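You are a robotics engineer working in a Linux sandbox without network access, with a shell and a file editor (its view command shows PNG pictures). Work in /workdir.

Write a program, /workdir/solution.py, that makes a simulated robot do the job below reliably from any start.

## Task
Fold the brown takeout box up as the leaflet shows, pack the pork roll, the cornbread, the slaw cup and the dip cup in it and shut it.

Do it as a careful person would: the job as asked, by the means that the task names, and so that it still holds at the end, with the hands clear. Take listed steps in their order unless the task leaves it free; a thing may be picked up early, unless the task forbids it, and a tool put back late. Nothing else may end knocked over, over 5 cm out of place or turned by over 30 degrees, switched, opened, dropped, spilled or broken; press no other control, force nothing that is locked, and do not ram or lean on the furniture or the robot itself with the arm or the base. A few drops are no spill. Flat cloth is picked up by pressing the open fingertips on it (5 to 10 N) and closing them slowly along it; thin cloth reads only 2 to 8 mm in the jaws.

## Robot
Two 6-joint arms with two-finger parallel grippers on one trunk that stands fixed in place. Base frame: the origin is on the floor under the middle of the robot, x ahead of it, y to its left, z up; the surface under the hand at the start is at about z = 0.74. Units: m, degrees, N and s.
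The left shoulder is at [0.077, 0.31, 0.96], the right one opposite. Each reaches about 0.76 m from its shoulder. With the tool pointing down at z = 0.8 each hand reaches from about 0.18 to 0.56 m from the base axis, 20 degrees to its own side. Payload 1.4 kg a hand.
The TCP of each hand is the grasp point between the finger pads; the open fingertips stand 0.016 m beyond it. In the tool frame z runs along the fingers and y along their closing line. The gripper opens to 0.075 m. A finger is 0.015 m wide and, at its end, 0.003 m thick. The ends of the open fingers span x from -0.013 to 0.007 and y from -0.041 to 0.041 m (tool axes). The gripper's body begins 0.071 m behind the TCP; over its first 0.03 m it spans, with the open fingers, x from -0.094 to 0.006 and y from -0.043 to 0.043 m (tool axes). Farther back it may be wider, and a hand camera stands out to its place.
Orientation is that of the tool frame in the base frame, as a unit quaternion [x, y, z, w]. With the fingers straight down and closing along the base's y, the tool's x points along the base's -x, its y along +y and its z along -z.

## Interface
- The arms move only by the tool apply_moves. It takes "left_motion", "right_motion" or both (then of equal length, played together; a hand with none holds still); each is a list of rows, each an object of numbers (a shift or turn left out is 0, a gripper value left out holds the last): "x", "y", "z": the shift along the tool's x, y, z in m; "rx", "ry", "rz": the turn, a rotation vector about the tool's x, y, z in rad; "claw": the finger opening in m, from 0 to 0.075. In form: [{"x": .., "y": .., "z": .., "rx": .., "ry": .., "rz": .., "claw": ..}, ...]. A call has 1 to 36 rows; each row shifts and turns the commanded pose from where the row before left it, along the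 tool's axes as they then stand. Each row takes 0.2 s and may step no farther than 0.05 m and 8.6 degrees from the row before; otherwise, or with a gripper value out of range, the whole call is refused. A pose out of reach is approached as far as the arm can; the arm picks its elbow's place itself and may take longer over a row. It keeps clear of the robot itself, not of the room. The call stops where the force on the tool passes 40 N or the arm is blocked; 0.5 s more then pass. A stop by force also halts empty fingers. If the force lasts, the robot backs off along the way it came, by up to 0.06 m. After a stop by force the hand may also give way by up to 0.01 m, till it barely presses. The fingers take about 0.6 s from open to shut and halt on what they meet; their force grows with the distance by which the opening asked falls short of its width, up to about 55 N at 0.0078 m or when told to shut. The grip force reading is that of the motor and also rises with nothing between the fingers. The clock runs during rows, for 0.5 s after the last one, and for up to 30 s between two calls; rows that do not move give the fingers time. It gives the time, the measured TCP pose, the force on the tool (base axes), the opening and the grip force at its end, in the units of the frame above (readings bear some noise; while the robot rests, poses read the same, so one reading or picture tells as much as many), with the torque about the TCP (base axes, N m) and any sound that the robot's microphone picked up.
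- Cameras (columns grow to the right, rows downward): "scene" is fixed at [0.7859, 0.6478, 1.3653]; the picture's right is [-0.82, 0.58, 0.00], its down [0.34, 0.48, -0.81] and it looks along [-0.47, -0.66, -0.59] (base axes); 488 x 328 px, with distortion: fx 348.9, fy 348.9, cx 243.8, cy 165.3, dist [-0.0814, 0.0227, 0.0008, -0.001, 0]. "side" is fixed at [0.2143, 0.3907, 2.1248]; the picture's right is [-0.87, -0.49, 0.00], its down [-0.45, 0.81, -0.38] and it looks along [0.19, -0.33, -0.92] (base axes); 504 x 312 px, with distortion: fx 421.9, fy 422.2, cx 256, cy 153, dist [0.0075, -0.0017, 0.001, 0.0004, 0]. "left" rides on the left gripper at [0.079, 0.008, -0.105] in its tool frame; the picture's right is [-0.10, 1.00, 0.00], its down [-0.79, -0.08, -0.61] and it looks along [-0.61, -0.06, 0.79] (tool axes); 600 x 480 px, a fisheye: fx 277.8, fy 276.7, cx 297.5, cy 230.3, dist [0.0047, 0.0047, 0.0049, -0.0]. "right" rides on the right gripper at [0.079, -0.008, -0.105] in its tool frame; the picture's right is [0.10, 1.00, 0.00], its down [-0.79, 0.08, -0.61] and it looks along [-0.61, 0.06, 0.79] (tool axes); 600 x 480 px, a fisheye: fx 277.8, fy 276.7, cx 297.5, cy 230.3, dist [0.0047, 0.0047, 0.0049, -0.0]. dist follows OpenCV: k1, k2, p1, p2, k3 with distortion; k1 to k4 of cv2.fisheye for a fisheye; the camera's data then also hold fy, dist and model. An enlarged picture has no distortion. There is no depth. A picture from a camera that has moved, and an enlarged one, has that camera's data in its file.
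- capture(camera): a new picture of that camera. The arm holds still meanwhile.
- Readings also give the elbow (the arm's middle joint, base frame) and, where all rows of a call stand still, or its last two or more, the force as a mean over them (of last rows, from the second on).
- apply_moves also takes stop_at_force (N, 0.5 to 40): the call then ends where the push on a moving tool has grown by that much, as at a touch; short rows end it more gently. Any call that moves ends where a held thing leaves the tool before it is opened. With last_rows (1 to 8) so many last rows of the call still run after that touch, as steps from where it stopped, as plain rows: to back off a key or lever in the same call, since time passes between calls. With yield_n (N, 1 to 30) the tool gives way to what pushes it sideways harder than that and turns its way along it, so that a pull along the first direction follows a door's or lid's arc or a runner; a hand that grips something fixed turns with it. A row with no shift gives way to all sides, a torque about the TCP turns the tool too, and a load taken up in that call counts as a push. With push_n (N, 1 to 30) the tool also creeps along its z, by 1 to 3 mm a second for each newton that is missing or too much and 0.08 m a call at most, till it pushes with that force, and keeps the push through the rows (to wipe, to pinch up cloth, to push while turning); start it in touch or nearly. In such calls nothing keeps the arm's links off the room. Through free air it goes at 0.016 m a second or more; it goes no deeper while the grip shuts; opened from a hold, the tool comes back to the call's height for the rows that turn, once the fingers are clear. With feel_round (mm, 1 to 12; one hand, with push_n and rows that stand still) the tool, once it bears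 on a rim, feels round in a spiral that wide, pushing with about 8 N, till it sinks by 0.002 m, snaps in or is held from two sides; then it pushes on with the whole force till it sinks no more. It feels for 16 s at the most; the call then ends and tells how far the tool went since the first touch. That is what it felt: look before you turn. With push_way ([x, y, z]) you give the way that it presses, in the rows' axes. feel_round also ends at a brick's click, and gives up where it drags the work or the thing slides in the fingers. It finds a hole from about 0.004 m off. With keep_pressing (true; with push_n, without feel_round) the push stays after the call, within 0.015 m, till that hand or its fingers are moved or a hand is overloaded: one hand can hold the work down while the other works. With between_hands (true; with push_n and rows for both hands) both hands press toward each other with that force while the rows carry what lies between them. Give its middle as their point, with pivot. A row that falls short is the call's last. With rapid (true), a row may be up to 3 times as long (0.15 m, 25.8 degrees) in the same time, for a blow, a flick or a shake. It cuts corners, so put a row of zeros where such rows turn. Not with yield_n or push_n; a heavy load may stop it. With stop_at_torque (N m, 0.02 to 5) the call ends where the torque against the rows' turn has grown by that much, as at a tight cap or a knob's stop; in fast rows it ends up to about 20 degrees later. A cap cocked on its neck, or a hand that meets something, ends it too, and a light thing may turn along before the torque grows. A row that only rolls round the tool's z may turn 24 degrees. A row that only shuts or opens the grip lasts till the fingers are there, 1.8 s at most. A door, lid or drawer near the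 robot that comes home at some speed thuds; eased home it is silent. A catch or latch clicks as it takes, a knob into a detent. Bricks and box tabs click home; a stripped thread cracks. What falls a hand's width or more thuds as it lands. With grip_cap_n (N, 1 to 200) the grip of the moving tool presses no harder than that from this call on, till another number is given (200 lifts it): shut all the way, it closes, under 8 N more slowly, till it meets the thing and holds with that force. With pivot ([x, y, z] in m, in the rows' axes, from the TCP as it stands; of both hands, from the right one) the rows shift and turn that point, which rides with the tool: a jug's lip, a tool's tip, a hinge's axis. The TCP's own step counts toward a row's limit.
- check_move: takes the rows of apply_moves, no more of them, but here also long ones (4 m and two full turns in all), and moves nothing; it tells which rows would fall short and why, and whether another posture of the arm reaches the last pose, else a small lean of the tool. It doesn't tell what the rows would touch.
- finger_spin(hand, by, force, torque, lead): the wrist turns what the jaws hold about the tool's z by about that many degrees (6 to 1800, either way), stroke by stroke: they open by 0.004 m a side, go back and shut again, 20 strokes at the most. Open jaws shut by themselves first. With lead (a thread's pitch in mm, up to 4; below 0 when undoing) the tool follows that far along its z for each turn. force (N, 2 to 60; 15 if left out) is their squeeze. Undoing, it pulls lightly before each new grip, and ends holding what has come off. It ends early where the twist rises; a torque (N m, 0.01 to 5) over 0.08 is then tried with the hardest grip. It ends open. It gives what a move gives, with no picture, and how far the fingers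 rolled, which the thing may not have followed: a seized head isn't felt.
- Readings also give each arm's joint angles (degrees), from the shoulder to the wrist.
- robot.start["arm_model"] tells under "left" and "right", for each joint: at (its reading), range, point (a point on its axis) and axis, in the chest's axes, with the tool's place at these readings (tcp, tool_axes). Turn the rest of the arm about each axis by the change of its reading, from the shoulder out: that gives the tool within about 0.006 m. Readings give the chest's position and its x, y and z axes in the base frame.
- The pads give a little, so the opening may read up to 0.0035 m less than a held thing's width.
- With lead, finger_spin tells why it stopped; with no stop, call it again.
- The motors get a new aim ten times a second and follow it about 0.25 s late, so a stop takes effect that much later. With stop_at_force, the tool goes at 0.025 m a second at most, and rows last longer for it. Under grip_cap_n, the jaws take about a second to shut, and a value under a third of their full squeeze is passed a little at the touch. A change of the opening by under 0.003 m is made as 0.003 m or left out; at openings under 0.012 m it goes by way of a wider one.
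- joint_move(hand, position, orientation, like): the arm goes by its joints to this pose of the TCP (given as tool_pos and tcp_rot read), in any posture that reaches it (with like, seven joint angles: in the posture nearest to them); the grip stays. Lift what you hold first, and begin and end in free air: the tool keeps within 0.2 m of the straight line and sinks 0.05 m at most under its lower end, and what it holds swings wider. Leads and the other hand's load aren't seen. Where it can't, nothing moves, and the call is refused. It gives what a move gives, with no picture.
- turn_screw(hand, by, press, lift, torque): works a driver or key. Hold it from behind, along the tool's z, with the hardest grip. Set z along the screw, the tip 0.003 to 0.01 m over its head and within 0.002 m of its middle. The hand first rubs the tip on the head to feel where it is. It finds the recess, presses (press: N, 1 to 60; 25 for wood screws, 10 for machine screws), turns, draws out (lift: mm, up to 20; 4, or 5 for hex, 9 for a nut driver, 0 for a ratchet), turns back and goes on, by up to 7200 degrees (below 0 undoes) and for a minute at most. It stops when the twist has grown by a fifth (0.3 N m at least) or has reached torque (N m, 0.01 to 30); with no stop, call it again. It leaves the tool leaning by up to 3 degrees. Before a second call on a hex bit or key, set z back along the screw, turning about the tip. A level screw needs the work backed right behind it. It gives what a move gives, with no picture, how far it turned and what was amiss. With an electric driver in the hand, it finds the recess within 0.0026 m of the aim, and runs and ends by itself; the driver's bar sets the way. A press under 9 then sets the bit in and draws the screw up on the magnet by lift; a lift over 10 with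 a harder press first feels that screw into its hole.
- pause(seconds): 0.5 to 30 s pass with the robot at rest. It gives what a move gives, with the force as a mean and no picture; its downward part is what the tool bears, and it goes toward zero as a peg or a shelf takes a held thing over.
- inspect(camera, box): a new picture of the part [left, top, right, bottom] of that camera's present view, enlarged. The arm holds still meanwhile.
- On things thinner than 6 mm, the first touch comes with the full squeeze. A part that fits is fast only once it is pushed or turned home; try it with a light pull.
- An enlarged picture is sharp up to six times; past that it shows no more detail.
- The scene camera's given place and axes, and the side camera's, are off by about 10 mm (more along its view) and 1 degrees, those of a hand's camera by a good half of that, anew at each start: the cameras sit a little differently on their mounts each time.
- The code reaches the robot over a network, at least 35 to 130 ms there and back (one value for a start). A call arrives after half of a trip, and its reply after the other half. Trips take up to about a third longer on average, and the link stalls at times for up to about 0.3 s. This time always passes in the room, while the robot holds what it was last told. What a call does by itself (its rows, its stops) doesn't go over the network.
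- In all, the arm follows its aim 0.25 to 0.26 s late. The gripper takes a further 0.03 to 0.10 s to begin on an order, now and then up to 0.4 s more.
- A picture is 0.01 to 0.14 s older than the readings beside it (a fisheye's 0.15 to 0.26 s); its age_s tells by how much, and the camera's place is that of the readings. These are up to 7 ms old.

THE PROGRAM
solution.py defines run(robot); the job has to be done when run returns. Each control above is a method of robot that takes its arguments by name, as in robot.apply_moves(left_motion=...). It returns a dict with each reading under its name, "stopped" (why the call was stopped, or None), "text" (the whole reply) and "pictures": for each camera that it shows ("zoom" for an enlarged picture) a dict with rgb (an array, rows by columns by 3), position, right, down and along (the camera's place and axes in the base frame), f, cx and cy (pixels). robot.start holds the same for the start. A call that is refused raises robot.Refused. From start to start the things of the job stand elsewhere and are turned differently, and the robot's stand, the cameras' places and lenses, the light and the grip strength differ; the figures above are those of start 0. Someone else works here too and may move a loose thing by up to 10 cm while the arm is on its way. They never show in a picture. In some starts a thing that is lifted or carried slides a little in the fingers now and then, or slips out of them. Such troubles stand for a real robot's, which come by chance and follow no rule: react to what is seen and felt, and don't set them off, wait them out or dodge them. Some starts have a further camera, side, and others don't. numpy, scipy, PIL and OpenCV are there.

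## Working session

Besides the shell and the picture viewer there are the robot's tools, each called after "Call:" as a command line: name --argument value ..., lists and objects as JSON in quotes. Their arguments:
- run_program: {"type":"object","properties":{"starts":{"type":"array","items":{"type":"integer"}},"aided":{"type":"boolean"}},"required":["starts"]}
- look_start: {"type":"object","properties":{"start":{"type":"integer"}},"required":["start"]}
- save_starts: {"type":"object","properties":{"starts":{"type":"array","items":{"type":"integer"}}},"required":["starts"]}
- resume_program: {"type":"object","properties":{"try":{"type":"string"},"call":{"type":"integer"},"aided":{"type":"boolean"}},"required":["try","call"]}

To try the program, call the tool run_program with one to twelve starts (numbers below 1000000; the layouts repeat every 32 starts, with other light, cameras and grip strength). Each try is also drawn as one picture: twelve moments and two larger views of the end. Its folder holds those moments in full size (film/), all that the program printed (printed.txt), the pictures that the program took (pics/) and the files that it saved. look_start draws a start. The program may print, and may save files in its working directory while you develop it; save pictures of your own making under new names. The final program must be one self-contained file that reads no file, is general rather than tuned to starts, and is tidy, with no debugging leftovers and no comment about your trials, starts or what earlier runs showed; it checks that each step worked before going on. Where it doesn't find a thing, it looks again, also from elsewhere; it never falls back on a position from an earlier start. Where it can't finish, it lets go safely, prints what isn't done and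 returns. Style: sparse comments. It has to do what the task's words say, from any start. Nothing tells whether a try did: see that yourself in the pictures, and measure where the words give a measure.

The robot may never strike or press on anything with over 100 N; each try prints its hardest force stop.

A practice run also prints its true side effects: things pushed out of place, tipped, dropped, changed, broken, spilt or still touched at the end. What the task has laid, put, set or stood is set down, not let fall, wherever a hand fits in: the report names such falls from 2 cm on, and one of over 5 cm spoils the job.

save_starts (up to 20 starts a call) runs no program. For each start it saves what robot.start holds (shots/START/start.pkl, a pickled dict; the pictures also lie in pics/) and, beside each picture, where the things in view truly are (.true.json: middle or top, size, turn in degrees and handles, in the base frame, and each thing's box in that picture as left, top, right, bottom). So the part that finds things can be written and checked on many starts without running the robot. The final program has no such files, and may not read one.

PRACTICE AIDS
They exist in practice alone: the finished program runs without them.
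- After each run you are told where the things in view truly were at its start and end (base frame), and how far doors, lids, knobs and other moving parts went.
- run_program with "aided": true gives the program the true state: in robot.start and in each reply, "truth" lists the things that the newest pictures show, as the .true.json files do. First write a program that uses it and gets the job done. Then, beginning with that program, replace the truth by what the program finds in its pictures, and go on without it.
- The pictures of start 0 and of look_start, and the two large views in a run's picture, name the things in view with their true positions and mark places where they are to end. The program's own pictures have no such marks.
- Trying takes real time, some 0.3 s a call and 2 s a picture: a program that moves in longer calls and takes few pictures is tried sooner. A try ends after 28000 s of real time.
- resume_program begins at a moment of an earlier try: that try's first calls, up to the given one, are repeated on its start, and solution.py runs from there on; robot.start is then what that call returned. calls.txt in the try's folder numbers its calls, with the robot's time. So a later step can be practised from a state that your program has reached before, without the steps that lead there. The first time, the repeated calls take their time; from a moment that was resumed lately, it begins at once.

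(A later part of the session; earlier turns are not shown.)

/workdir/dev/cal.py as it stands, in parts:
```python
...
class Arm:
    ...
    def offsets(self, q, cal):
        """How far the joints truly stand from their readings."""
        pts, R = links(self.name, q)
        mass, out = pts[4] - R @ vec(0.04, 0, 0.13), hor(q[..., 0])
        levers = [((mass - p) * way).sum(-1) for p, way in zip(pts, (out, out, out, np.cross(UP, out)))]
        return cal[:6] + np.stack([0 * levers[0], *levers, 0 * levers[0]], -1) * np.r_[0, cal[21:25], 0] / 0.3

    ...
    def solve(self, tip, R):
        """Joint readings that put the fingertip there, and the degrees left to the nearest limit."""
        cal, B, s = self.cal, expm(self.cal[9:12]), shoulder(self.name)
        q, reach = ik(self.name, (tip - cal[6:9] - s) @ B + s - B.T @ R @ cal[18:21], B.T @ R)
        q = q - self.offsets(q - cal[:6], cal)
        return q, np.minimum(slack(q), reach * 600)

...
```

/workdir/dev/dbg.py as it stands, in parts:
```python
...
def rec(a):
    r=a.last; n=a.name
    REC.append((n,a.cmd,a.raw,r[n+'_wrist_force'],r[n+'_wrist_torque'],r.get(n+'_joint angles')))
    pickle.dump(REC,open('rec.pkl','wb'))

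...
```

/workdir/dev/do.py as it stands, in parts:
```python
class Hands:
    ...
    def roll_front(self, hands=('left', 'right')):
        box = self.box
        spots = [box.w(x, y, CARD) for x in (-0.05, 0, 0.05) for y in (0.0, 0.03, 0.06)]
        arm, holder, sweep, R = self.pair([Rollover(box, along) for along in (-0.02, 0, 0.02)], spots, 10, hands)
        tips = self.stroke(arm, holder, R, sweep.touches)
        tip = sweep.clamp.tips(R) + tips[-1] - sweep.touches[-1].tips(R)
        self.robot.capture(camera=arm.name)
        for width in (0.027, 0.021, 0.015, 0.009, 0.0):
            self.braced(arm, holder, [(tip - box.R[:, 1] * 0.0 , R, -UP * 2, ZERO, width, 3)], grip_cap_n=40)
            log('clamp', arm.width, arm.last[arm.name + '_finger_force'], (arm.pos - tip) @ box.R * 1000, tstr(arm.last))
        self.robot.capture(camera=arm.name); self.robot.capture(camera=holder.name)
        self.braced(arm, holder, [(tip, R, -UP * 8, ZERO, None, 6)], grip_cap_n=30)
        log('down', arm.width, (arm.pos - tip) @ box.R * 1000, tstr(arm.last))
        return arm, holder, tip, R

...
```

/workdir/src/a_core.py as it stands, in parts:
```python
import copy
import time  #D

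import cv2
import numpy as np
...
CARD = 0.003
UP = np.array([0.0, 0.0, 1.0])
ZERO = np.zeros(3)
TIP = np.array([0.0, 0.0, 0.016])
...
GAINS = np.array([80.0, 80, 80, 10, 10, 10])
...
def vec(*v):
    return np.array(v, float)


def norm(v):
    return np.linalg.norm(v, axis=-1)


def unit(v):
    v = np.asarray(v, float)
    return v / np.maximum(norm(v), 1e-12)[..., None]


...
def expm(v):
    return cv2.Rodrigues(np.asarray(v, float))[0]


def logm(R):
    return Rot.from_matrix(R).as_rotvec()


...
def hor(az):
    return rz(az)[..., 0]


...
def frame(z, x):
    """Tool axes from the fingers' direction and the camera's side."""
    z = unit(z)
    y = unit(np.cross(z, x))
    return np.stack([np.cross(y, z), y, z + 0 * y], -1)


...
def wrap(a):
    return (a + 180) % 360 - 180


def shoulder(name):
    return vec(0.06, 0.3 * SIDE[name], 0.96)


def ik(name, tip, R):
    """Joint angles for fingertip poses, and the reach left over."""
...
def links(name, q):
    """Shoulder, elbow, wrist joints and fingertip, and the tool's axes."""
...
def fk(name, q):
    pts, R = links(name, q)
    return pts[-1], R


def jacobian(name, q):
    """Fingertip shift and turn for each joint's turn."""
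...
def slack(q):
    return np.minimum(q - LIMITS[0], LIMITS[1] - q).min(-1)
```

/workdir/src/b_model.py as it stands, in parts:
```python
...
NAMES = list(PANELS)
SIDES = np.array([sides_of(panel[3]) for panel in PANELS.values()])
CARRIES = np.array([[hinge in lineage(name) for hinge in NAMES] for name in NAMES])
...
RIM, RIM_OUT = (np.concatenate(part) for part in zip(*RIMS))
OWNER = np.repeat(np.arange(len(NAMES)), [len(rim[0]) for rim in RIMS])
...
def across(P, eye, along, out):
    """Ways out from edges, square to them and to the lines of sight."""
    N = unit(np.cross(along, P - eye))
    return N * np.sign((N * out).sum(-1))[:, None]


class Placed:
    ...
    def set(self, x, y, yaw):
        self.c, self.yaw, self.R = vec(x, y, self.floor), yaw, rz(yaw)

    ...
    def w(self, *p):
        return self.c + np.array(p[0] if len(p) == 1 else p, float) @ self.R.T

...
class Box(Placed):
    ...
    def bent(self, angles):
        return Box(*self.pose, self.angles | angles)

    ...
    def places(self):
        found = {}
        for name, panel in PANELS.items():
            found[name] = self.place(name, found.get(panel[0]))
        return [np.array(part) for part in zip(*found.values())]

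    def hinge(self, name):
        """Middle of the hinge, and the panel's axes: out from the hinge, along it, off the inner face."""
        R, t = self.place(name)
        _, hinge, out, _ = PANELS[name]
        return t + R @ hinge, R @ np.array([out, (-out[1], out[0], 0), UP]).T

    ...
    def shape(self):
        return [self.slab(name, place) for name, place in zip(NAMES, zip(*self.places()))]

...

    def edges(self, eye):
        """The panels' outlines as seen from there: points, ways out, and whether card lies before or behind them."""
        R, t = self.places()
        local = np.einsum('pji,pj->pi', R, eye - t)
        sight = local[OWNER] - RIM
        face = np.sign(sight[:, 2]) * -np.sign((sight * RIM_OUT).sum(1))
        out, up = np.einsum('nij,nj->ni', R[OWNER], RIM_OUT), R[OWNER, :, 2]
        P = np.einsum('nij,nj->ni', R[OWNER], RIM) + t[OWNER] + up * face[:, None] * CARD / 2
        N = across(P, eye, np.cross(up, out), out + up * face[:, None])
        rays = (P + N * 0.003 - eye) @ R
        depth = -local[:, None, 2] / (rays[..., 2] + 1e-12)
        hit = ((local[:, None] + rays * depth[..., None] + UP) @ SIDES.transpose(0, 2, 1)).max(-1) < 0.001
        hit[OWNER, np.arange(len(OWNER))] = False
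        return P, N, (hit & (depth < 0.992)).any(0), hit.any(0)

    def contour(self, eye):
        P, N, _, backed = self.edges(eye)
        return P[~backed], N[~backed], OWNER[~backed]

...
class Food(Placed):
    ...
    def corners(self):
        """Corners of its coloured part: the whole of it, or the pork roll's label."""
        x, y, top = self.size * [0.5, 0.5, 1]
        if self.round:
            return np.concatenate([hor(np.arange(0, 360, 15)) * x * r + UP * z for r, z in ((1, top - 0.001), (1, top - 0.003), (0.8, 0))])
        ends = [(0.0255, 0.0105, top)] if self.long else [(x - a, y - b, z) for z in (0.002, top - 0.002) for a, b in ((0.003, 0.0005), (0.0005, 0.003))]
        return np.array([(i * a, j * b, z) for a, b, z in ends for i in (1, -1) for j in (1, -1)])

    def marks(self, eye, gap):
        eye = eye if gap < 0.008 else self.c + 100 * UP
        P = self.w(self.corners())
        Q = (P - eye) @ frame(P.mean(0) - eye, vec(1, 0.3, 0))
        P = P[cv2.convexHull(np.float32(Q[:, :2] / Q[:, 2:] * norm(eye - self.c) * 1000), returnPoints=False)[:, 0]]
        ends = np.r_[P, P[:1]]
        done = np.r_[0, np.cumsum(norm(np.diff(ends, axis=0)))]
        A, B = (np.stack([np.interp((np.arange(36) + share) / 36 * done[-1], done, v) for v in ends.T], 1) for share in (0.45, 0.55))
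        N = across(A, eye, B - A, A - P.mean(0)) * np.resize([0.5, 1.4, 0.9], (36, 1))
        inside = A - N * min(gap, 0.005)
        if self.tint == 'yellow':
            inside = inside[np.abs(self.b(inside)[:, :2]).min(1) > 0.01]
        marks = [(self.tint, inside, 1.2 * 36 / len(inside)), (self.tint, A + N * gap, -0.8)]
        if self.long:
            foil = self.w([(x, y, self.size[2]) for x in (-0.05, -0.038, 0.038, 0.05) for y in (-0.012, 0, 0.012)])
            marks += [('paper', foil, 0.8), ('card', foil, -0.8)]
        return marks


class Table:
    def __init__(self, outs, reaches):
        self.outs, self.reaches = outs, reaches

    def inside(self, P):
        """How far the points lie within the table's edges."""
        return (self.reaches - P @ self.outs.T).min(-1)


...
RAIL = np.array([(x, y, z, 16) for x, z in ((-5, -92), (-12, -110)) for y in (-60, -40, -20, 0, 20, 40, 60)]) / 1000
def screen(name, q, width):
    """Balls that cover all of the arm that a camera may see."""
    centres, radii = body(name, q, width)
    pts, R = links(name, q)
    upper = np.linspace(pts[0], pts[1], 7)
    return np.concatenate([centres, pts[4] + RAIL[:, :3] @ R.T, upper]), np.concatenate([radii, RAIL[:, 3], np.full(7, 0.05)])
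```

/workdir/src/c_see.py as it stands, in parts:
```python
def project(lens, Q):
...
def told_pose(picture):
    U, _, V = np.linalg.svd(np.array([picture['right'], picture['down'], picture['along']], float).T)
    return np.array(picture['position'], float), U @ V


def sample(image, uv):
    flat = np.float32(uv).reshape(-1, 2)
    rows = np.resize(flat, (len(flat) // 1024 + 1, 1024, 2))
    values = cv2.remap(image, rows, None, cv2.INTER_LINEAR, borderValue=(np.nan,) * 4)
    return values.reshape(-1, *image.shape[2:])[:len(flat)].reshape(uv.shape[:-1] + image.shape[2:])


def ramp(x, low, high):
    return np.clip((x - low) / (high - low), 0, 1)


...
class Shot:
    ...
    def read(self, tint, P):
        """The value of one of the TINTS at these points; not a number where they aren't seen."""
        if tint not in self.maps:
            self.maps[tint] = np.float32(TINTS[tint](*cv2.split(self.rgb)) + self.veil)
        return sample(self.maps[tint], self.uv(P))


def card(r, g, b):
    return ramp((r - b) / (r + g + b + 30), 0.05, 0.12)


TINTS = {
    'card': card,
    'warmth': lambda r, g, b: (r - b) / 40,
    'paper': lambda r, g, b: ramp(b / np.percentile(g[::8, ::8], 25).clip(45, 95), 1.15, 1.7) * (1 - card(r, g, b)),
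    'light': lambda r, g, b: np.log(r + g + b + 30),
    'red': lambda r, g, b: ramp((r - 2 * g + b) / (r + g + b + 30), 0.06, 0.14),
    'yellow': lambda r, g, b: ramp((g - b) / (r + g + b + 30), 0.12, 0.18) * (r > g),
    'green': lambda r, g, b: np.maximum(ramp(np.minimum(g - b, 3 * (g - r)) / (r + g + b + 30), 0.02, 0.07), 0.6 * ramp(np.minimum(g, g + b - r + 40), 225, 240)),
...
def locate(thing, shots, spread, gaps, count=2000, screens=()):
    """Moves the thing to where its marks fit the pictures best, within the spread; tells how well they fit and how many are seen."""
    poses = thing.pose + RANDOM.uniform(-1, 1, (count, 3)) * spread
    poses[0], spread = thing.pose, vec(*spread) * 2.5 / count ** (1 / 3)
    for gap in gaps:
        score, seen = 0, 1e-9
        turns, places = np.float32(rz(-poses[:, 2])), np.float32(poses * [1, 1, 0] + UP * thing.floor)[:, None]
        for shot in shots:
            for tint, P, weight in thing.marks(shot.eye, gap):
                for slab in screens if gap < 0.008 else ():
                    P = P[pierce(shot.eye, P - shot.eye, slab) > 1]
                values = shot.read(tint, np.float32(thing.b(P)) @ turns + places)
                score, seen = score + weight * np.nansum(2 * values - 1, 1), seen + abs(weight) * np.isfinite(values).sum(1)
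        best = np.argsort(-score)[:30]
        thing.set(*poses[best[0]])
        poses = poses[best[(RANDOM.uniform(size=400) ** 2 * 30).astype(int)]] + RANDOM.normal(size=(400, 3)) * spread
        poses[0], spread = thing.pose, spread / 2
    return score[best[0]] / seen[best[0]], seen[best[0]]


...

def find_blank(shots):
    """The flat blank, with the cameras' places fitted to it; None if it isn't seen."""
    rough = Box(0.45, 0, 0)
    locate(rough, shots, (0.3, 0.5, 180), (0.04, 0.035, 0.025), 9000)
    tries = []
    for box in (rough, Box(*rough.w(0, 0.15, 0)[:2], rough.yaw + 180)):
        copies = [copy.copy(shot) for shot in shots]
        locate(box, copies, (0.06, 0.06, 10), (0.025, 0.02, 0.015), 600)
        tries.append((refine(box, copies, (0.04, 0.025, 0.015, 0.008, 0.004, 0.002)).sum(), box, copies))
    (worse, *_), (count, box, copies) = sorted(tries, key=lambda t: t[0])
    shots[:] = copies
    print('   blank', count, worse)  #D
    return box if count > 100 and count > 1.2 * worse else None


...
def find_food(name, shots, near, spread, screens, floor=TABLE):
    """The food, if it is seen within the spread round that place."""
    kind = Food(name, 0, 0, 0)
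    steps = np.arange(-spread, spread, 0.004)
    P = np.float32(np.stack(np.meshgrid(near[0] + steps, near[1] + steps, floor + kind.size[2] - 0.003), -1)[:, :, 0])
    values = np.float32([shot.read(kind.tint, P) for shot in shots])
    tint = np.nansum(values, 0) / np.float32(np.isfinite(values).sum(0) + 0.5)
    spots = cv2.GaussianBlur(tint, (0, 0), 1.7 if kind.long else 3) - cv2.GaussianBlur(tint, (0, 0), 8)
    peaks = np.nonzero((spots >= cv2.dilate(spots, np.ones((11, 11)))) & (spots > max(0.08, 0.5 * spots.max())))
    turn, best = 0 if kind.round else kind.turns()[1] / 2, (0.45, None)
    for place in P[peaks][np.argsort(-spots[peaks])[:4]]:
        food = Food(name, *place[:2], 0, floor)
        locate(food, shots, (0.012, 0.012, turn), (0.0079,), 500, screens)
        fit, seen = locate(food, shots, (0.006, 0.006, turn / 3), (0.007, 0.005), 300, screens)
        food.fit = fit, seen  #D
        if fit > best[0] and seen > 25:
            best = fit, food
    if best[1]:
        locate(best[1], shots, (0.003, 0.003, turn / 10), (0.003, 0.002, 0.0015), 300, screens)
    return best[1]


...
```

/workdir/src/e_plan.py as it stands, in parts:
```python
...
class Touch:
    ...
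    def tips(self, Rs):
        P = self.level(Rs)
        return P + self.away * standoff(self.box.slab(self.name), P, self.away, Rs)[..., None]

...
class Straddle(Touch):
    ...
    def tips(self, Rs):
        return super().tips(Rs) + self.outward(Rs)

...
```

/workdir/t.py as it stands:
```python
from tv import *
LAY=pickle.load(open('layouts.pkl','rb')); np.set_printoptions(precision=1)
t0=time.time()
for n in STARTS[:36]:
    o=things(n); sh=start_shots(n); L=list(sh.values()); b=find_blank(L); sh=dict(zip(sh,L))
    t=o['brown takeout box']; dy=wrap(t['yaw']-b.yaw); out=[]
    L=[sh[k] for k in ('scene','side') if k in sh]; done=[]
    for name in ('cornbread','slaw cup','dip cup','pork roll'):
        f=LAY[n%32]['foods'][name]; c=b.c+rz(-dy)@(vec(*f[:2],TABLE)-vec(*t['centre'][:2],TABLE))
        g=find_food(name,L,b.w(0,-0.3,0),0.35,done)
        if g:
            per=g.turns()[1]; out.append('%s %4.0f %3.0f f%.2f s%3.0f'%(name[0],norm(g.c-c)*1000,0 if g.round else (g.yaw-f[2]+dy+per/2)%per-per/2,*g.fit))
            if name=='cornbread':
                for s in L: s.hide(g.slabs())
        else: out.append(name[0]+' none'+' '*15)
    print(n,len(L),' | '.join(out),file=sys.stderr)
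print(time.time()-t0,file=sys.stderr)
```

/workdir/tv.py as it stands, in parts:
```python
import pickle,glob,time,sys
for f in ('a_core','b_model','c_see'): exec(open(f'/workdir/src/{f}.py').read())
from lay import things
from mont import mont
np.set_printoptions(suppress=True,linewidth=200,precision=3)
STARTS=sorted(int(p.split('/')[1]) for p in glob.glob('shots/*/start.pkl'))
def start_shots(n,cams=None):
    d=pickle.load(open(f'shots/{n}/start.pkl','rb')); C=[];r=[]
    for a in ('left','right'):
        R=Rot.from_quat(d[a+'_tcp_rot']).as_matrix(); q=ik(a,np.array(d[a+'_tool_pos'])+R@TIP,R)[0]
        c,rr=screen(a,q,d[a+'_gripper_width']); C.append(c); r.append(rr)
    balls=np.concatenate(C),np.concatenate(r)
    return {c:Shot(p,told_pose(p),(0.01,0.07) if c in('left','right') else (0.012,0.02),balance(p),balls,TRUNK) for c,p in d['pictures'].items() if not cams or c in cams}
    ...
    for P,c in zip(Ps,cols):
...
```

View /workdir/m.png

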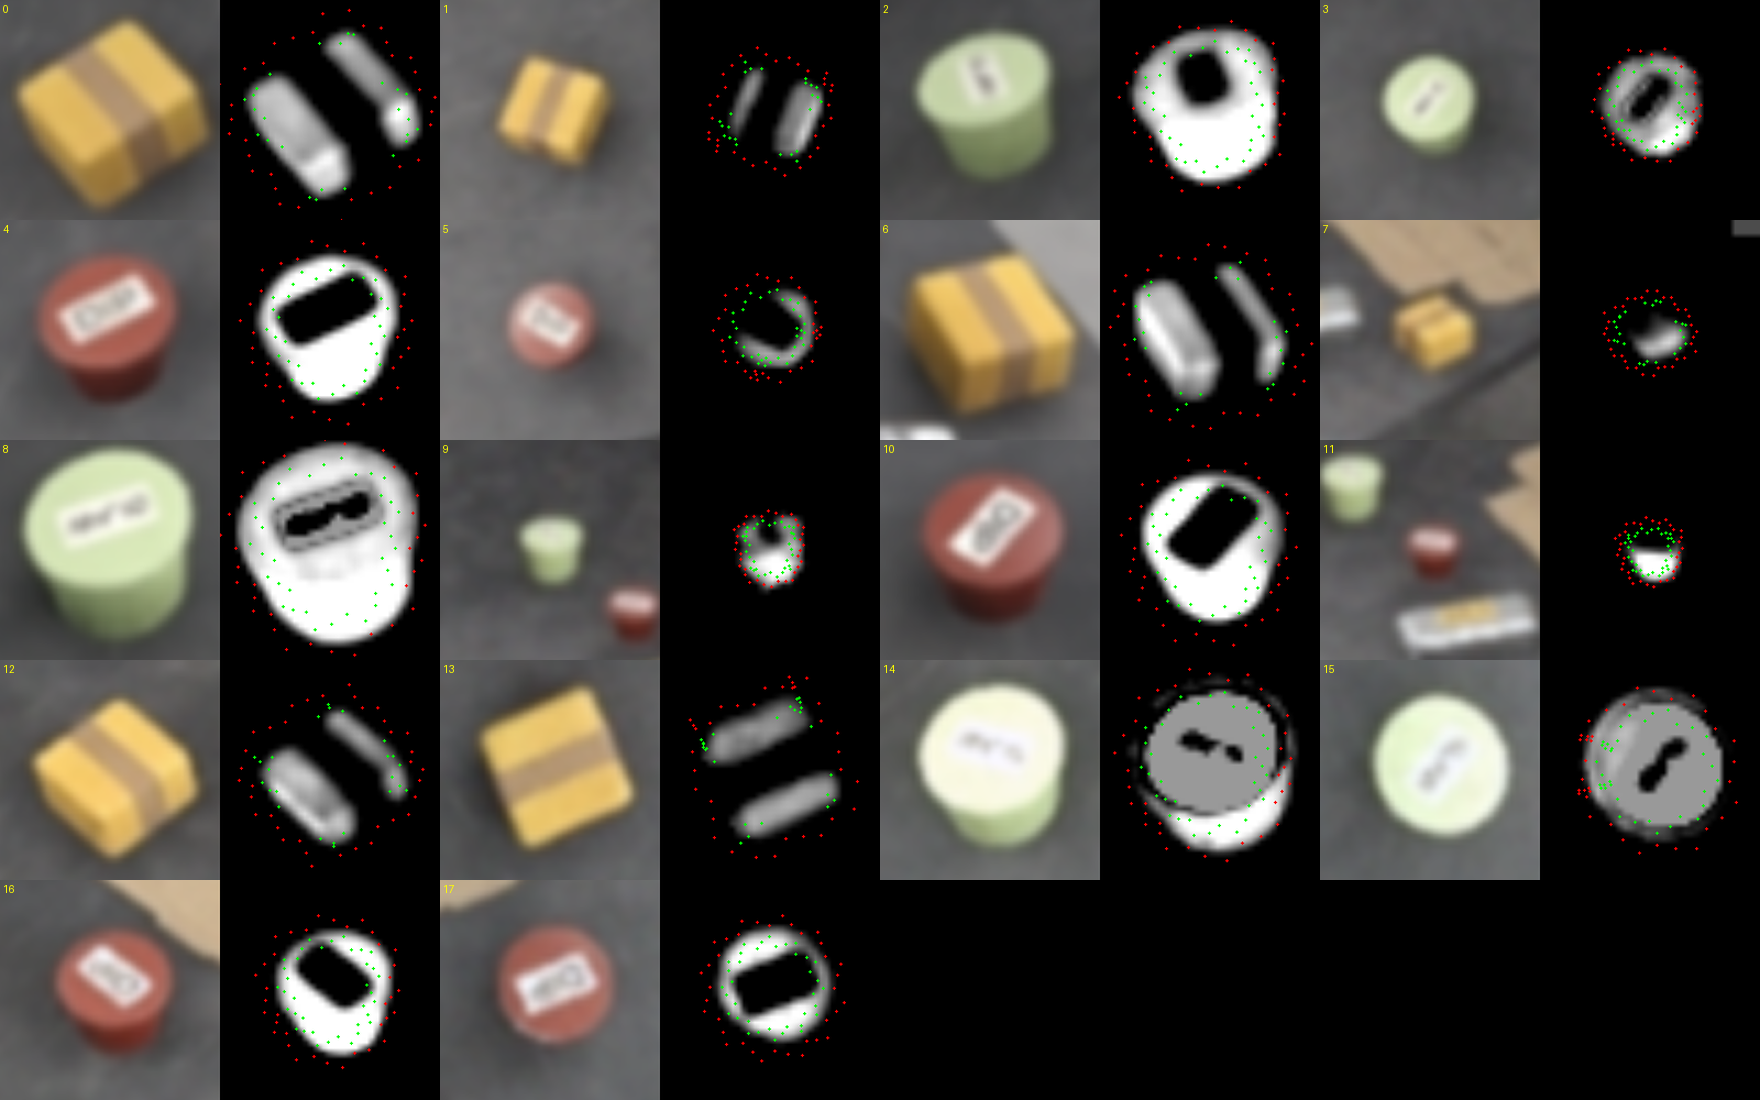

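```bash
cd /workdir; python3 - <<'E'
s=open('src/b_model.py').read()
a=s.index("        Q = (P - eye) @ frame(P.mean(0)"); b=s.index("class Table:")
s=s[:a]+'''        Q = (P - eye) @ frame(P.mean(0) - eye, vec(1, 0.3, 0))
        Q = np.float32(Q[:, :2] / Q[:, 2:] * norm(eye - self.c) * 1000)
        hull = cv2.convexHull(Q, returnPoints=False)[:, 0]
        hull = np.r_[hull, hull[0]]
        done = np.r_[0, np.cumsum(norm(np.diff(Q[hull], axis=0)))]
        A, B = (np.stack([np.interp((np.arange(36) + share) / 36 * done[-1], done, v) for v in P[hull].T], 1) for share in (0.45, 0.55))
        N = across(A, eye, B - A, A - P.mean(0)) * np.resize([0.5, 1.4, 0.9], (36, 1))
        inside, outside = A - N * min(gap, 0.005), A + N * gap
        if self.long:
            foil = self.w([(x, y, self.size[2]) for x in (-0.05, -0.038, 0.038, 0.05) for y in (-0.012, 0, 0.012)])
            return [('card', inside, 1.2), ('card', outside, -0.8), ('paper', foil, 0.8), ('card', foil, -0.8)]
        if self.round:
            return [((self.tint, 'paper'), inside, 1), ((self.tint, 'paper'), outside, -0.8), (self.tint, inside, 0.3)]
        return [('card', inside, 0.8), ('card', outside, -0.5), ('yellow', inside, 0.4), ('yellow', outside, -0.4)]


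'''+s[b:]
s=s.replace("        eye = eye if gap < 0.008 else self.c + 100 * UP\n        P = self.w(self.corners())","        P = self.w(self.corners())")
open('src/b_model.py','w').write(s)
s=open('src/c_see.py').read()
s=s.replace("0.12, 0.18) * (r > g)","0.1, 0.135) * (r > g)")
s=s.replace('''        """The value of one of the TINTS at these points; not a number where they aren't seen."""
''','''        """The value of one of the TINTS, or the greatest of several, at these points; not a number where they aren't seen."""
        if isinstance(tint, tuple):
            return np.max([self.read(one, P) for one in tint], 0)
''')
s=s.replace("for slab in screens if gap < 0.008 else ():","for slab in screens:").replace("(0.0079,)","(0.008,)")
open('src/c_see.py','w').write(s)
E
python3 t.py >/dev/null
```

```text
0 2 c    1   5 f0.77 s151 | s    1   0 f0.81 s151 | d    2   0 f0.47 s151 | p    2   1 f0.89 s182
1 2 c    2  -5 f0.79 s151 | s    2   0 f0.72 s151 | d    2   0 f0.56 s151 | p    2   1 f0.65 s182
2 2 c    5   6 f0.67 s150 | s    3   0 f0.64 s134 | d none                | p    1   2 f0.68 s120
3 2 c    3   1 f0.75 s107 | s    5   0 f0.46 s151 | d    2   0 f0.54 s151 | p  131   3 f0.48 s101
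4 2 c    6   1 f0.68 s151 | s    1   0 f0.73 s151 | d    3   0 f0.52 s148 | p    2  -1 f0.83 s182
5 2 c    2  -4 f0.60 s150 | s none                | d none                | p  260 -14 f0.53 s 86
6 2 c    2  -2 f0.67 s151 | s    2   0 f0.68 s151 | d none                | p    4   0 f0.52 s182
7 2 c    4   1 f0.75 s151 | s    0   0 f0.70 s151 | d    3   0 f0.66 s151 | p    1  -1 f0.90 s182
8 2 c    3   6 f0.79 s151 | s    5   0 f0.75 s151 | d    4   0 f0.70 s151 | p    2   1 f0.69 s182
9 2 c    4   2 f0.69 s 79 | s    1   0 f0.54 s151 | d none                | p  467  55 f0.56 s182
10 2 c    4   2 f0.76 s151 | s    3   0 f0.79 s151 | d    3   0 f0.54 s151 | p    3  -1 f0.83 s182
11 2 c    4   7 f0.63 s151 | s    3   0 f0.61 s151 | d    2   0 f0.54 s151 | p    3  -2 f0.57 s182
12 2 c    3  -2 f0.81 s151 | s    4   0 f0.87 s151 | d    3   0 f0.56 s148 | p    3  -1 f0.86 s182
13 2 c    1  -4 f0.62 s151 | s none                | d none                | p  382  37 f0.52 s181
14 2 c    2  -0 f0.69 s151 | s    1   0 f0.77 s151 | d    2   0 f0.51 s151 | p    2   3 f0.77 s182
15 2 c    5   1 f0.69 s134 | s    3   0 f0.85 s 85 | d    3   0 f0.57 s151 | p    4  -0 f0.60 s182
16 2 c    2  -0 f0.75 s151 | s    4   0 f0.73 s151 | d    3   0 f0.69 s151 | p    3   0 f0.92 s182
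17 2 c    4   6 f0.73 s140 | s    4   0 f0.81 s 76 | d none                | p    2 -12 f0.70 s 97
18 2 c    2   2 f0.69 s150 | s    3   0 f0.46 s132 | d none                | p    5  -3 f0.79 s182
19 2 c    2   1 f0.68 s135 | s    2   0 f0.70 s 76 | d none                | p    2  -1 f0.57 s182
20 2 c    2  -5 f0.68 s151 | s    2   0 f0.63 s150 | d none                | p  415  74 f0.49 s182
21 2 c    4  -3 f0.63 s151 | s    3   0 f0.67 s151 | d none                | p    6   0 f0.82 s 91
22 2 c    1   3 f0.64 s151 | s    3   0 f0.73 s151 | d    4   0 f0.56 s151 | p    2   0 f0.78 s182
23 2 c    1   3 f0.62 s151 | s    4   0 f0.69 s111 | d none                | p    1   1 f0.80 s132
24 2 c    4  -2 f0.79 s151 | s    3   0 f0.74 s151 | d    1   0 f0.65 s134 | p    2   0 f0.83 s159
25 2 c    1   3 f0.71 s151 | s    3   0 f0.76 s151 | d    4   0 f0.63 s151 | p    3   1 f0.88 s182
26 2 c    4  -1 f0.78 s 76 | s    1   0 f0.80 s 76 | d none                | p    4   4 f0.87 s 94
27 2 c    1  -1 f0.78 s130 | s    0   0 f0.71 s132 | d none                | p   58 -75 f0.61 s 91
28 2 c    6  -3 f0.63 s151 | s    3   0 f0.76 s151 | d    1   0 f0.46 s151 | p    3   1 f0.66 s182
29 2 c    3   8 f0.67 s151 | s    2   0 f0.79 s151 | d    4   0 f0.57 s151 | p    4  -1 f0.68 s182
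30 2 c    1  -1 f0.67 s141 | s    3   0 f0.64 s138 | d    1   0 f0.57 s111 | p    2   1 f0.84 s182
32 2 c    2   1 f0.54 s151 | s    1   0 f0.70 s151 | d none                | p  420 -56 f0.50 s182
33 2 c    2  -2 f0.81 s151 | s    2   0 f0.85 s151 | d    2   0 f0.67 s151 | p    3   1 f0.88 s182
34 2 c    5  -0 f0.75 s148 | s    2   0 f0.84 s 76 | d none                | p  148 -75 f0.55 s 78
35 2 c    5   4 f0.74 s151 | s    3   0 f0.70 s151 | d    2   0 f0.64 s151 | p  483 -32 f0.47 s182
36 2 c    4  -2 f0.74 s151 | s    2   0 f0.73 s151 | d    4   0 f0.52 s151 | p    3  -1 f0.72 s182
47.36477470397949
```

```bash
cd /workdir; grep -h "NOTE" runs/*/log.txt | sed 's/[0-9.-]\+/#/g' | sort | uniq -c | sort -rn | head -30; grep -h "out of reach" runs/*/log.txt | tail -5; grep -h "left the tool" runs/*/log.txt | tail -2; grep -h -i "blocked" runs/*/log.txt | tail -2
```

```text
     56 NOTE right right hand out of reach, approached as far as the arm can: row # (row #: the arm would meet the other arm; short by # m and # degrees)
     33 NOTE right right hand out of reach, approached as far as the arm can: row # (row #: joint # at its end (# is at the shoulder); short by # m and # degrees)
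     26 NOTE left left hand out of reach, approached as far as the arm can: row # (row #: the arm would meet the other arm; short by # m and # degrees)
     17 NOTE right stopped in row # (right hand): the force on the tool passed its limit at # N (the readings are from after the stop); the commanded pose is now the measured one
     16 NOTE left stops so far: #, the hardest at # N
     11 NOTE left left hand out of reach, approached as far as the arm can: row # (row #: joint # at its end (# is at the shoulder); short by # m and # degrees)
      9 NOTE right right hand out of reach, approached as far as the arm can: row # (row #: the arm would meet the robot's body; short by # m and # degrees)
      8 NOTE right stopped in row # (right hand): the arm was blocked (hand on something outside); the commanded pose is now the measured one
      6 NOTE left left hand out of reach, approached as far as the arm can: row # (row #: the arm would meet the robot's body; short by # m and # degrees)
      4 NOTE right stopped in row # (right hand): the arm was blocked; the commanded pose is now the measured one
      4 NOTE left stopped in row # (left hand): the force on the tool passed its limit at # N (the readings are from after the stop); the commanded pose is now the measured one
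      4 NOTE left hand out of reach, approached as far as the arm can: row # (row #: the arm would meet the other arm; short by # m and # degrees) | right hand out of reach, approached as far as the arm can: row # (row #: the arm would meet the other arm; short by #
      3 NOTE stopped in row # (left hand): the held thing left the tool; the commanded pose is now the measured one
      3 NOTE left stopped in row # (left hand): the arm was blocked (hand on something outside); the commanded pose is now the measured one
      2 NOTE right hand out of reach, approached as far as the arm can: row # (row #: the arm would meet the other arm; short by # m and # degrees)
      2 NOTE left hand out of reach, approached as far as the arm can: row # (row #: the arm would meet the robot's body; short by # m and # degrees)
      2 NOTE left hand out of reach, approached as far as the arm can: row # (row #: the arm would meet the other arm; short by # m and # degrees)
      1 NOTE stopped in row # (right hand): the force on the tool passed its limit at # N (the readings are from after the stop); the commanded pose is now the measured one
      1 NOTE stopped in row # (right hand): the arm was blocked (hand on something outside); the commanded pose is now the measured one
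      1 NOTE right hand out of reach, approached as far as the arm can: row # (row #: the arm would meet the other arm; short by # m and # degrees) | the right forearm leant on something, up to # N | stopped in row # (left hand): the arm was blocked (hand on somet
      1 NOTE left stops so far: #, the hardest at # N | stopped in row # (left hand): the force on the tool passed its limit at # N (the readings are from after the stop); the commanded pose is now the measured one
      1 NOTE left stopped in row # (left hand): the held thing left the tool; the commanded pose is now the measured one
      1 NOTE left left hand out of reach, approached as far as the arm can: row # (row #: the arm would meet the other arm; short by # m and # degrees) | the right forearm leant on something, up to # N
      1 NOTE left heard: click, click
      1 # NOTES (dev only)
NOTE left left hand out of reach, approached as far as the arm can: row 1 (row 1: the arm would meet the robot's body; short by 0.016 m and 1.0 degrees)
NOTE left hand out of reach, approached as far as the arm can: row 1 (row 1: the arm would meet the robot's body; short by 0.02 m and 1.0 degrees)
NOTE left left hand out of reach, approached as far as the arm can: row 20 (row 20: the arm would meet the robot's body; short by 0.019 m and 2.0 degrees)
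NOTE left hand out of reach, approached as far as the arm can: row 1 (row 1: the arm would meet the robot's body; short by 0.005 m and 1.0 degrees)
left hand out of reach, approached as far as the arm can: row 1 (row 1: the arm would meet the robot's body; short by 0.005 m and 1.0 degrees)
NOTE stopped in row 2 (left hand): the held thing left the tool; the commanded pose is now the measured one
NOTE stopped in row 3 (left hand): the held thing left the tool; the commanded pose is now the measured one
NOTE right stopped in row 2 (right hand): the arm was blocked (hand on something outside); the commanded pose is now the measured one
NOTE right stopped in row 2 (right hand): the arm was blocked (hand on something outside); the commanded pose is now the measured one
```

```bash
cd /workdir; cp -r src src_bak1; cat > src/d_arm.py <<'E'


# Joint offsets, the shoulder's shift and turn, the camera's shift and turn, the fingertip's shift, and the joints' sag.
CAL_SIGMA = np.repeat([1, 1.5, 2, 4, 3, 0.012, 0.008, 0.012, 0.02, 0.002, 0.001, 0.002, 1.5, 3], [1, 1, 1, 1, 2, 3, 5, 1, 3, 1, 1, 1, 2, 2])
FRICTION = vec(0.28, 0.62, 0.46, 0.35, 0.35, 0.43)
SHORTFALL = re.compile(r'(left|right) hand out of reach.*?\(row (\d+):.*?short by ([\d.]+) m')


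class Failed(Exception):
    pass


class Arm:
    """Poses are the fingertip's place and the tool's axes: raw as read, cmd as commanded, goal as truly wanted."""

    def __init__(self, robot, name):
        self.robot, self.name, self.other = robot, name, None
        self.cal, self.bias, self.going = np.zeros(len(CAL_SIGMA)), np.zeros(6), np.zeros(6)
        self.shift = self.burden = ZERO
        self.read(robot.start)
        self.cmd = self.goal = self.raw
        self.claw, self.adrift, self.watched = self.width, False, None
        p, R = told_pose(robot.start['pictures'][name])
        self.mount = self.raw[1].T @ (p - self.raw[0]), self.raw[1].T @ R

    def read(self, reply):
        if self.name + '_tool_pos' in reply:
            R = Rot.from_quat(reply[self.name + '_tcp_rot']).as_matrix()
            self.raw = np.array(reply[self.name + '_tool_pos']) + R @ TIP, R
            self.width, self.squeeze = reply[self.name + '_gripper_width'], reply[self.name + '_finger_force']
            self.reply = reply

    def offsets(self, q, cal):
        """How far the joints truly stand from their readings."""
        pts, R = links(self.name, q)
        mass, out = pts[4] - R @ vec(0.04, 0, 0.13), hor(q[..., 0])
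        levers = [((mass - p) * way).sum(-1) for p, way in zip(pts, (out, out, out, np.cross(UP, out)))]
        return cal[:6] + np.stack([0 * levers[0], *levers, 0 * levers[0]], -1) * np.r_[0, cal[21:25], 0] / 0.3

    def mounted(self, points, cal):
        s = shoulder(self.name)
        return (points - s) @ expm(cal[9:12]).T + s + cal[6:9] + self.shift

    def pose(self, q, cal=None):
        cal = self.cal if cal is None else cal
        p, R = fk(self.name, q + self.offsets(q, cal))
        return self.mounted(p + R @ cal[18:21], cal), expm(cal[9:12]) @ R

    def body(self, q, width=0.0, shape=body):
        centres, radii = shape(self.name, q + self.offsets(q, self.cal), width)
        return np.float32(self.mounted(centres, self.cal)), radii

    def solve(self, tip, R):
        """Joint readings that put the fingertip there, and the degrees left to the nearest limit."""
        cal, B, s = self.cal, expm(self.cal[9:12]), shoulder(self.name)
        q, reach = ik(self.name, (tip - cal[6:9] - self.shift - s) @ B + s - B.T @ R @ cal[18:21], B.T @ R)
        q = q - self.offsets(q - cal[:6], cal)
        return q, np.minimum(slack(q), reach * 600)

    def joints(self, tip, R):
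        return self.solve(tip, R)[0]

    def lens(self, cal):
        p, R = self.mount
        return p + R @ cal[12:15] - cal[18:21], R @ expm(cal[15:18])

    def camera(self, q, cal=None):
        cal = self.cal if cal is None else cal
        (p, R), (eye, axes) = self.pose(q, cal), self.lens(cal)
        return p + R @ eye, R @ axes

    def tip_pixel(self, picture, y, cal, back=0.0):
        eye, axes = self.lens(cal)
        return project(picture, (vec(0.0055, y, -back) - eye) @ axes)

    @property
    def q(self):
        return ik(self.name, *self.raw)[0]

    @property
    def pos(self):
        return self.pose(self.q)[0]

    def target(self, tip, R, force=ZERO, torque=ZERO, going=0):
        """What to command so that the soft joints get there and push with this force."""
        q = self.joints(tip, R)
        twist = jacobian(self.name, q).T @ np.r_[force + self.burden, torque]
        return fk(self.name, q + self.bias + going * FRICTION + np.degrees(twist / GAINS))

    def bearable(self, tip, R, force):
        """The share of this force under which the tool still counts as following."""
        return min(1.0, 0.085 / max(norm(self.target(tip, R, force)[0] - self.target(tip, R)[0]), 1e-6))

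    def targets(self, way):
        q, found = self.joints(*self.goal), []
        for point in way:
            q, before = self.joints(point.tip, point.R), q
            self.going = np.clip(self.going + wrap(q - before) / 0.25, -1, 1)
            found.append(self.target(*point[:4], self.going))
        self.goal = way[-1][:2]
        return [self.cmd] + found

    def path(self, way, **options):
        return play({self: way}, **options)

    def go(self, tip, R=None, **options):
        return self.path([Point(tip, self.goal[1] if R is None else R)], **options)

    def grip(self, claw, cap):
        return self.path([Point(*self.goal, claw=claw, rows=2)], grip_cap_n=cap)

    def settle(self, times=2):
        for _ in range(times):
            p, R = self.pose(self.q)
            if norm(self.goal[0] - p) < 0.0015 and norm(logm(self.goal[1] @ R.T)) < 0.015:
                break
            error = wrap(self.joints(*self.goal) - self.q)
            back = (error * self.going < 0) & (np.abs(error) > 0.1)
            self.bias = np.clip(self.bias + 0.9 * error * ~back, -2, 2)
            self.going = np.where(back, np.sign(error), self.going)
            self.go(*self.goal)

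    def take_stock(self):
        self.goal = self.pose(self.q)

    def resync(self):
        """In free air, makes the commanded pose known again after a call that ended early."""
        p, R = self.cmd = self.raw
        try:
            self.read(self.robot.joint_move(hand=self.name, position=list(p - R @ TIP), orientation=list(Rot.from_matrix(R).as_quat()),
                                            like=list(self.reply[self.name + '_joint angles'])))
            self.adrift = False
        except self.robot.Refused:
            pass
        self.take_stock()


Point = namedtuple('Point', 'tip R force torque claw rows', defaults=(ZERO, ZERO, None, 1))


def blend(a, b, share):
    return a[0] + (b[0] - a[0]) * share, a[1] @ expm(logm(a[1].T @ b[1]) * share)


def row(a, b):
    return np.r_[a[1].T @ (b[0] - a[0] - (b[1] - a[1]) @ TIP), logm(a[1].T @ b[1])]


def play(ways, step=0.03, turn=7.5, **options):
    """Takes one or both hands through their points, at the same moments; tells why it ended early, if it did."""
    arms = list(ways)
    targets = {arm: arm.targets(ways[arm]) for arm in arms}
    poses, claws = {arm: [arm.cmd] for arm in arms}, {arm: [] for arm in arms}
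    for k in range(len(ways[arms[0]])):
        legs = [row(*targets[arm][k:k + 2]) for arm in arms]
        count = int(max(max(norm(leg[:3]) / step + 1, np.degrees(norm(leg[3:])) / turn + 1, ways[arm][k].rows) for leg, arm in zip(legs, arms)))
        for arm in arms:
            claw = ways[arm][k].claw
            arm.claw = arm.claw if claw is None else float(claw)
            poses[arm] += [blend(*targets[arm][k:k + 2], (i + 1) / count) for i in range(count)]
            claws[arm] += [{} if claw is None else {'claw': arm.claw}] + [{}] * (count - 1)
    for first in range(0, len(claws[arms[0]]), 36):
        rows = range(first, min(first + 36, len(claws[arms[0]])))
        motions = {arm.name + '_motion': [dict(zip(('x', 'y', 'z', 'rx', 'ry', 'rz'), row(*poses[arm][i:i + 2]).tolist()), **claws[arm][i]) for i in rows]
                   for arm in arms}
        reply = arms[0].robot.apply_moves(**motions, **options)
        short = {name: (first + int(number), float(by)) for name, number, by in SHORTFALL.findall(reply['text'])}
        last = min([number for number, _ in short.values()] + [rows.stop])
        for arm in arms[0], arms[0].other:
            arm.read(reply)
        for arm in arms:
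            a, b = poses[arm][last - 1:last + 1]
            arm.cmd, arm.watched = arm.raw if reply['stopped'] else b, None
            if arm.name in short and not reply['stopped']:
                arm.cmd = blend(a, b, max(0, 1 - short[arm.name][1] / (norm(b[0] - a[0]) + 1e-6)))
            arm.adrift |= bool(reply['stopped']) or arm.name in short
        if reply['stopped'] or short:
            return reply['stopped'] or 'out of reach'
    return None


def calibrate(arms, box, views, tips, pictures):
    """Fits each arm's errors, and the blank's pose, to the cameras' places over the blank and to the fingertips' pixels."""
    start, count = box.pose, len(CAL_SIGMA)

    def residuals(x):
        box.set(*(start + x[:3] * [0.02, 0.02, 3]))
        out = [x]
        for i, arm in enumerate(arms):
            cal, tip = x[3 + i * count:3 + (i + 1) * count] * CAL_SIGMA, -arm.mount[0] @ arm.mount[1]
            q, eyes, axes = (np.array(part) for part in zip(*views[arm]))
            p, R = arm.camera(q, cal)
            out += [(p + R @ tip - box.w(eyes + axes @ tip)).ravel() / 0.0008, logm(R @ np.swapaxes(box.R @ axes, 1, 2)).ravel() / 0.004]
            out += [(arm.tip_pixel(pictures[arm.name], y, cal) - uv) / 0.3 for y, *uv in tips[arm]]
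        return np.concatenate(out)

    x = least_squares(residuals, np.zeros(3 + count * len(arms)), max_nfev=6).x
    x = least_squares(residuals, x, loss='soft_l1', f_scale=2, max_nfev=10).x
    for i, arm in enumerate(arms):
        arm.cal = x[3 + i * count:3 + (i + 1) * count] * CAL_SIGMA
    return np.median(np.abs(residuals(x)[len(x):]))
E
python3 - <<'E'
import numpy as np
a=np.array([1, 1.5, 2, 4, 3, 3] + [0.012] * 3 + [0.008] * 3 + [0.008, 0.008, 0.012] + [0.02] * 3 + [0.002, 0.001, 0.002] + [1.5, 1.5, 3, 3])
b=np.repeat([1, 1.5, 2, 4, 3, 0.012, 0.008, 0.012, 0.02, 0.002, 0.001, 0.002, 1.5, 3], [1, 1, 1, 1, 2, 3, 5, 1, 3, 1, 1, 1, 2, 2]); print((a==b).all())
s=open('src/d_arm.py').read()
s=s.replace("CAL_SIGMA = np.repeat([1, 1.5, 2, 4, 3, 0.012, 0.008, 0.012, 0.02, 0.002, 0.001, 0.002, 1.5, 3], [1, 1, 1, 1, 2, 3, 5, 1, 3, 1, 1, 1, 2, 2])","CAL_SIGMA = np.r_[1, 1.5, 2, 4, 3, 3, [0.012] * 3, [0.008] * 3, 0.008, 0.008, 0.012, [0.02] * 3, 0.002, 0.001, 0.002, 1.5, 1.5, 3, 3]")
open('src/d_arm.py','w').write(s)
s=open('src/a_core.py').read()
s=s.replace("import copy\n","import copy\nimport re\nfrom collections import namedtuple\n")
open('src/a_core.py','w').write(s)
s=open('src/b_model.py').read()
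s=s.replace('''    upper = np.linspace(pts[0], pts[1], 7)
    return np.concatenate([centres, pts[4] + RAIL[:, :3] @ R.T, upper]), np.concatenate([radii, RAIL[:, 3], np.full(7, 0.05)])''','''    rail, upper = pts[4][..., None, :] + RAIL[:, :3] @ np.swapaxes(R, -1, -2), np.linspace(pts[0], pts[1], 7, axis=-2)
    return np.concatenate([centres, rail, upper], -2), np.concatenate([radii, RAIL[:, 3], np.full(7, 0.05)])''')
a=s.index("    def edges(self, eye):"); b=s.index("    def contour(self, eye):")
s=s[:a]+'''    def edges(self, eye, picked=slice(None)):
        """The panels' outlines as seen from there: points, ways out, and whether card lies before or behind them."""
        R, t = self.places()
        rim, rim_out, owner = RIM[picked], RIM_OUT[picked], OWNER[picked]
        local = np.einsum('pji,pj->pi', R, eye - t)
        sight = local[owner] - rim
        face = np.sign(sight[:, 2]) * -np.sign((sight * rim_out).sum(1))
        out, up = np.einsum('nij,nj->ni', R[owner], rim_out), R[owner, :, 2]
        P = np.einsum('nij,nj->ni', R[owner], rim) + t[owner] + up * face[:, None] * CARD / 2
        N = across(P, eye, np.cross(up, out), out + up * face[:, None])
        rays = (P + N * 0.003 - eye) @ R
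        depth = -local[:, None, 2] / (rays[..., 2] + 1e-12)
        hit = ((local[:, None] + rays * depth[..., None] + UP) @ SIDES.transpose(0, 2, 1)).max(-1) < 0.001
        hit[owner, np.arange(len(owner))] = False
        return P, N, (hit & (depth < 0.992)).any(0), hit.any(0)

'''+s[b:]
open('src/b_model.py','w').write(s)
s=open('src/c_see.py').read()
s=s.replace('''def find_blank(shots):''','''def outline_share(box, shots):
    """How well card lies just inside the box's outline and none just outside, and how much of the outline is seen."""
    steps = []
    for shot in shots:
        P, N, _ = box.contour(shot.eye)
        steps.append(shot.read('card', P - N * 0.003) - shot.read('card', P + N * 0.003))
    steps = np.concatenate(steps)
    return np.nansum(steps) / (np.isfinite(steps).sum() + 1), np.isfinite(steps).sum()


def evidence(box, name, picked, shots):
    """How well the picked edges, which that hinge carries, show in the pictures."""
    total, (O, M) = 0.0, box.hinge(name)
    for shot in shots:
        P, N, hidden, backed = box.edges(shot.eye, picked)
        inside, outside = (shot.read('card', P + N * gap) for gap in (-0.002, 0.002))
        light = shot.read('light', P[:, None] + N[:, None] * np.arange(-0.002, 0.0021, 0.001)[:, None])
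        step = ramp(np.abs(light[:, 2:] - light[:, :-2]).max(1), 0.04, 0.2)
        value = np.where(backed, 0.7 * step + inside - 1.3, inside - outside - 0.5)
        total += np.nansum(value * ~hidden * ramp(norm(np.cross(P - O, M[:, 1])), 0.005, 0.035))
    return total


def scan(box, name, shots, expected, low, high, unknown):
    """The angle of the hinge that shows best, leaning a little toward the expected one."""
    picked = CARRIES[OWNER, NAMES.index(name)] & ~CARRIES[OWNER][:, [NAMES.index(n) for n in unknown]].any(1)
    angles = np.arange(low, high + 1, 1.0 if name in ('back', 'lid') else 2.0)
    scores = np.array([evidence(box.bent({name: angle}), name, picked, shots) for angle in angles])
    scan.last = angles, scores  #D
    return angles[np.argmax(scores + 1.5 * np.exp(-((angles - expected) / 10) ** 2))]


def find_fingertip(shot, guess, up):
    """The pixel of a dark finger's apex, if it stands before card."""
    k, r, up = 4, 26, unit(up)
    side = vec(-up[1], up[0])
    a, b = np.meshgrid(*[np.arange(-r * k, r * k + 1) / k] * 2)
    uv = guess + a[..., None] * side - b[..., None] * up
    red, brown = sample(np.float32(shot.lens['rgb'][..., 0]), uv), sample(card(*cv2.split(shot.rgb)), uv)
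    low, high = np.percentile(red, (2, 60))
    count, labels, stats, _ = cv2.connectedComponentsWithStats(np.uint8(red < (low + high) / 2))
    if not high > low + 50 or count < 2:
        return None
    largest = 1 + np.argmax(stats[1:, 4])
    finger, top = labels == largest, stats[largest, 1]
    x = np.nonzero(finger[top:top + 3 * k])[1].mean()
    if not (5 * k < top < (2 * r - 10) * k and 7 * k < x < (2 * r - 7) * k and finger[-1].any() and finger[top + 8 * k].sum() < 19 * k):
        return None
    window = np.s_[top - 4 * k:top + 8 * k, int(x) - 7 * k:int(x) + 7 * k]
    around = cv2.dilate(np.uint8(finger), np.ones((4 * k + 1, 4 * k + 1)))[window] == 0
    return guess + (x / k - r) * side - (top / k - r) * up if brown[window][around].min() > 0.5 else None


def find_blank(shots):''')
open('src/c_see.py','w').write(s)
E
```

```text
True
```

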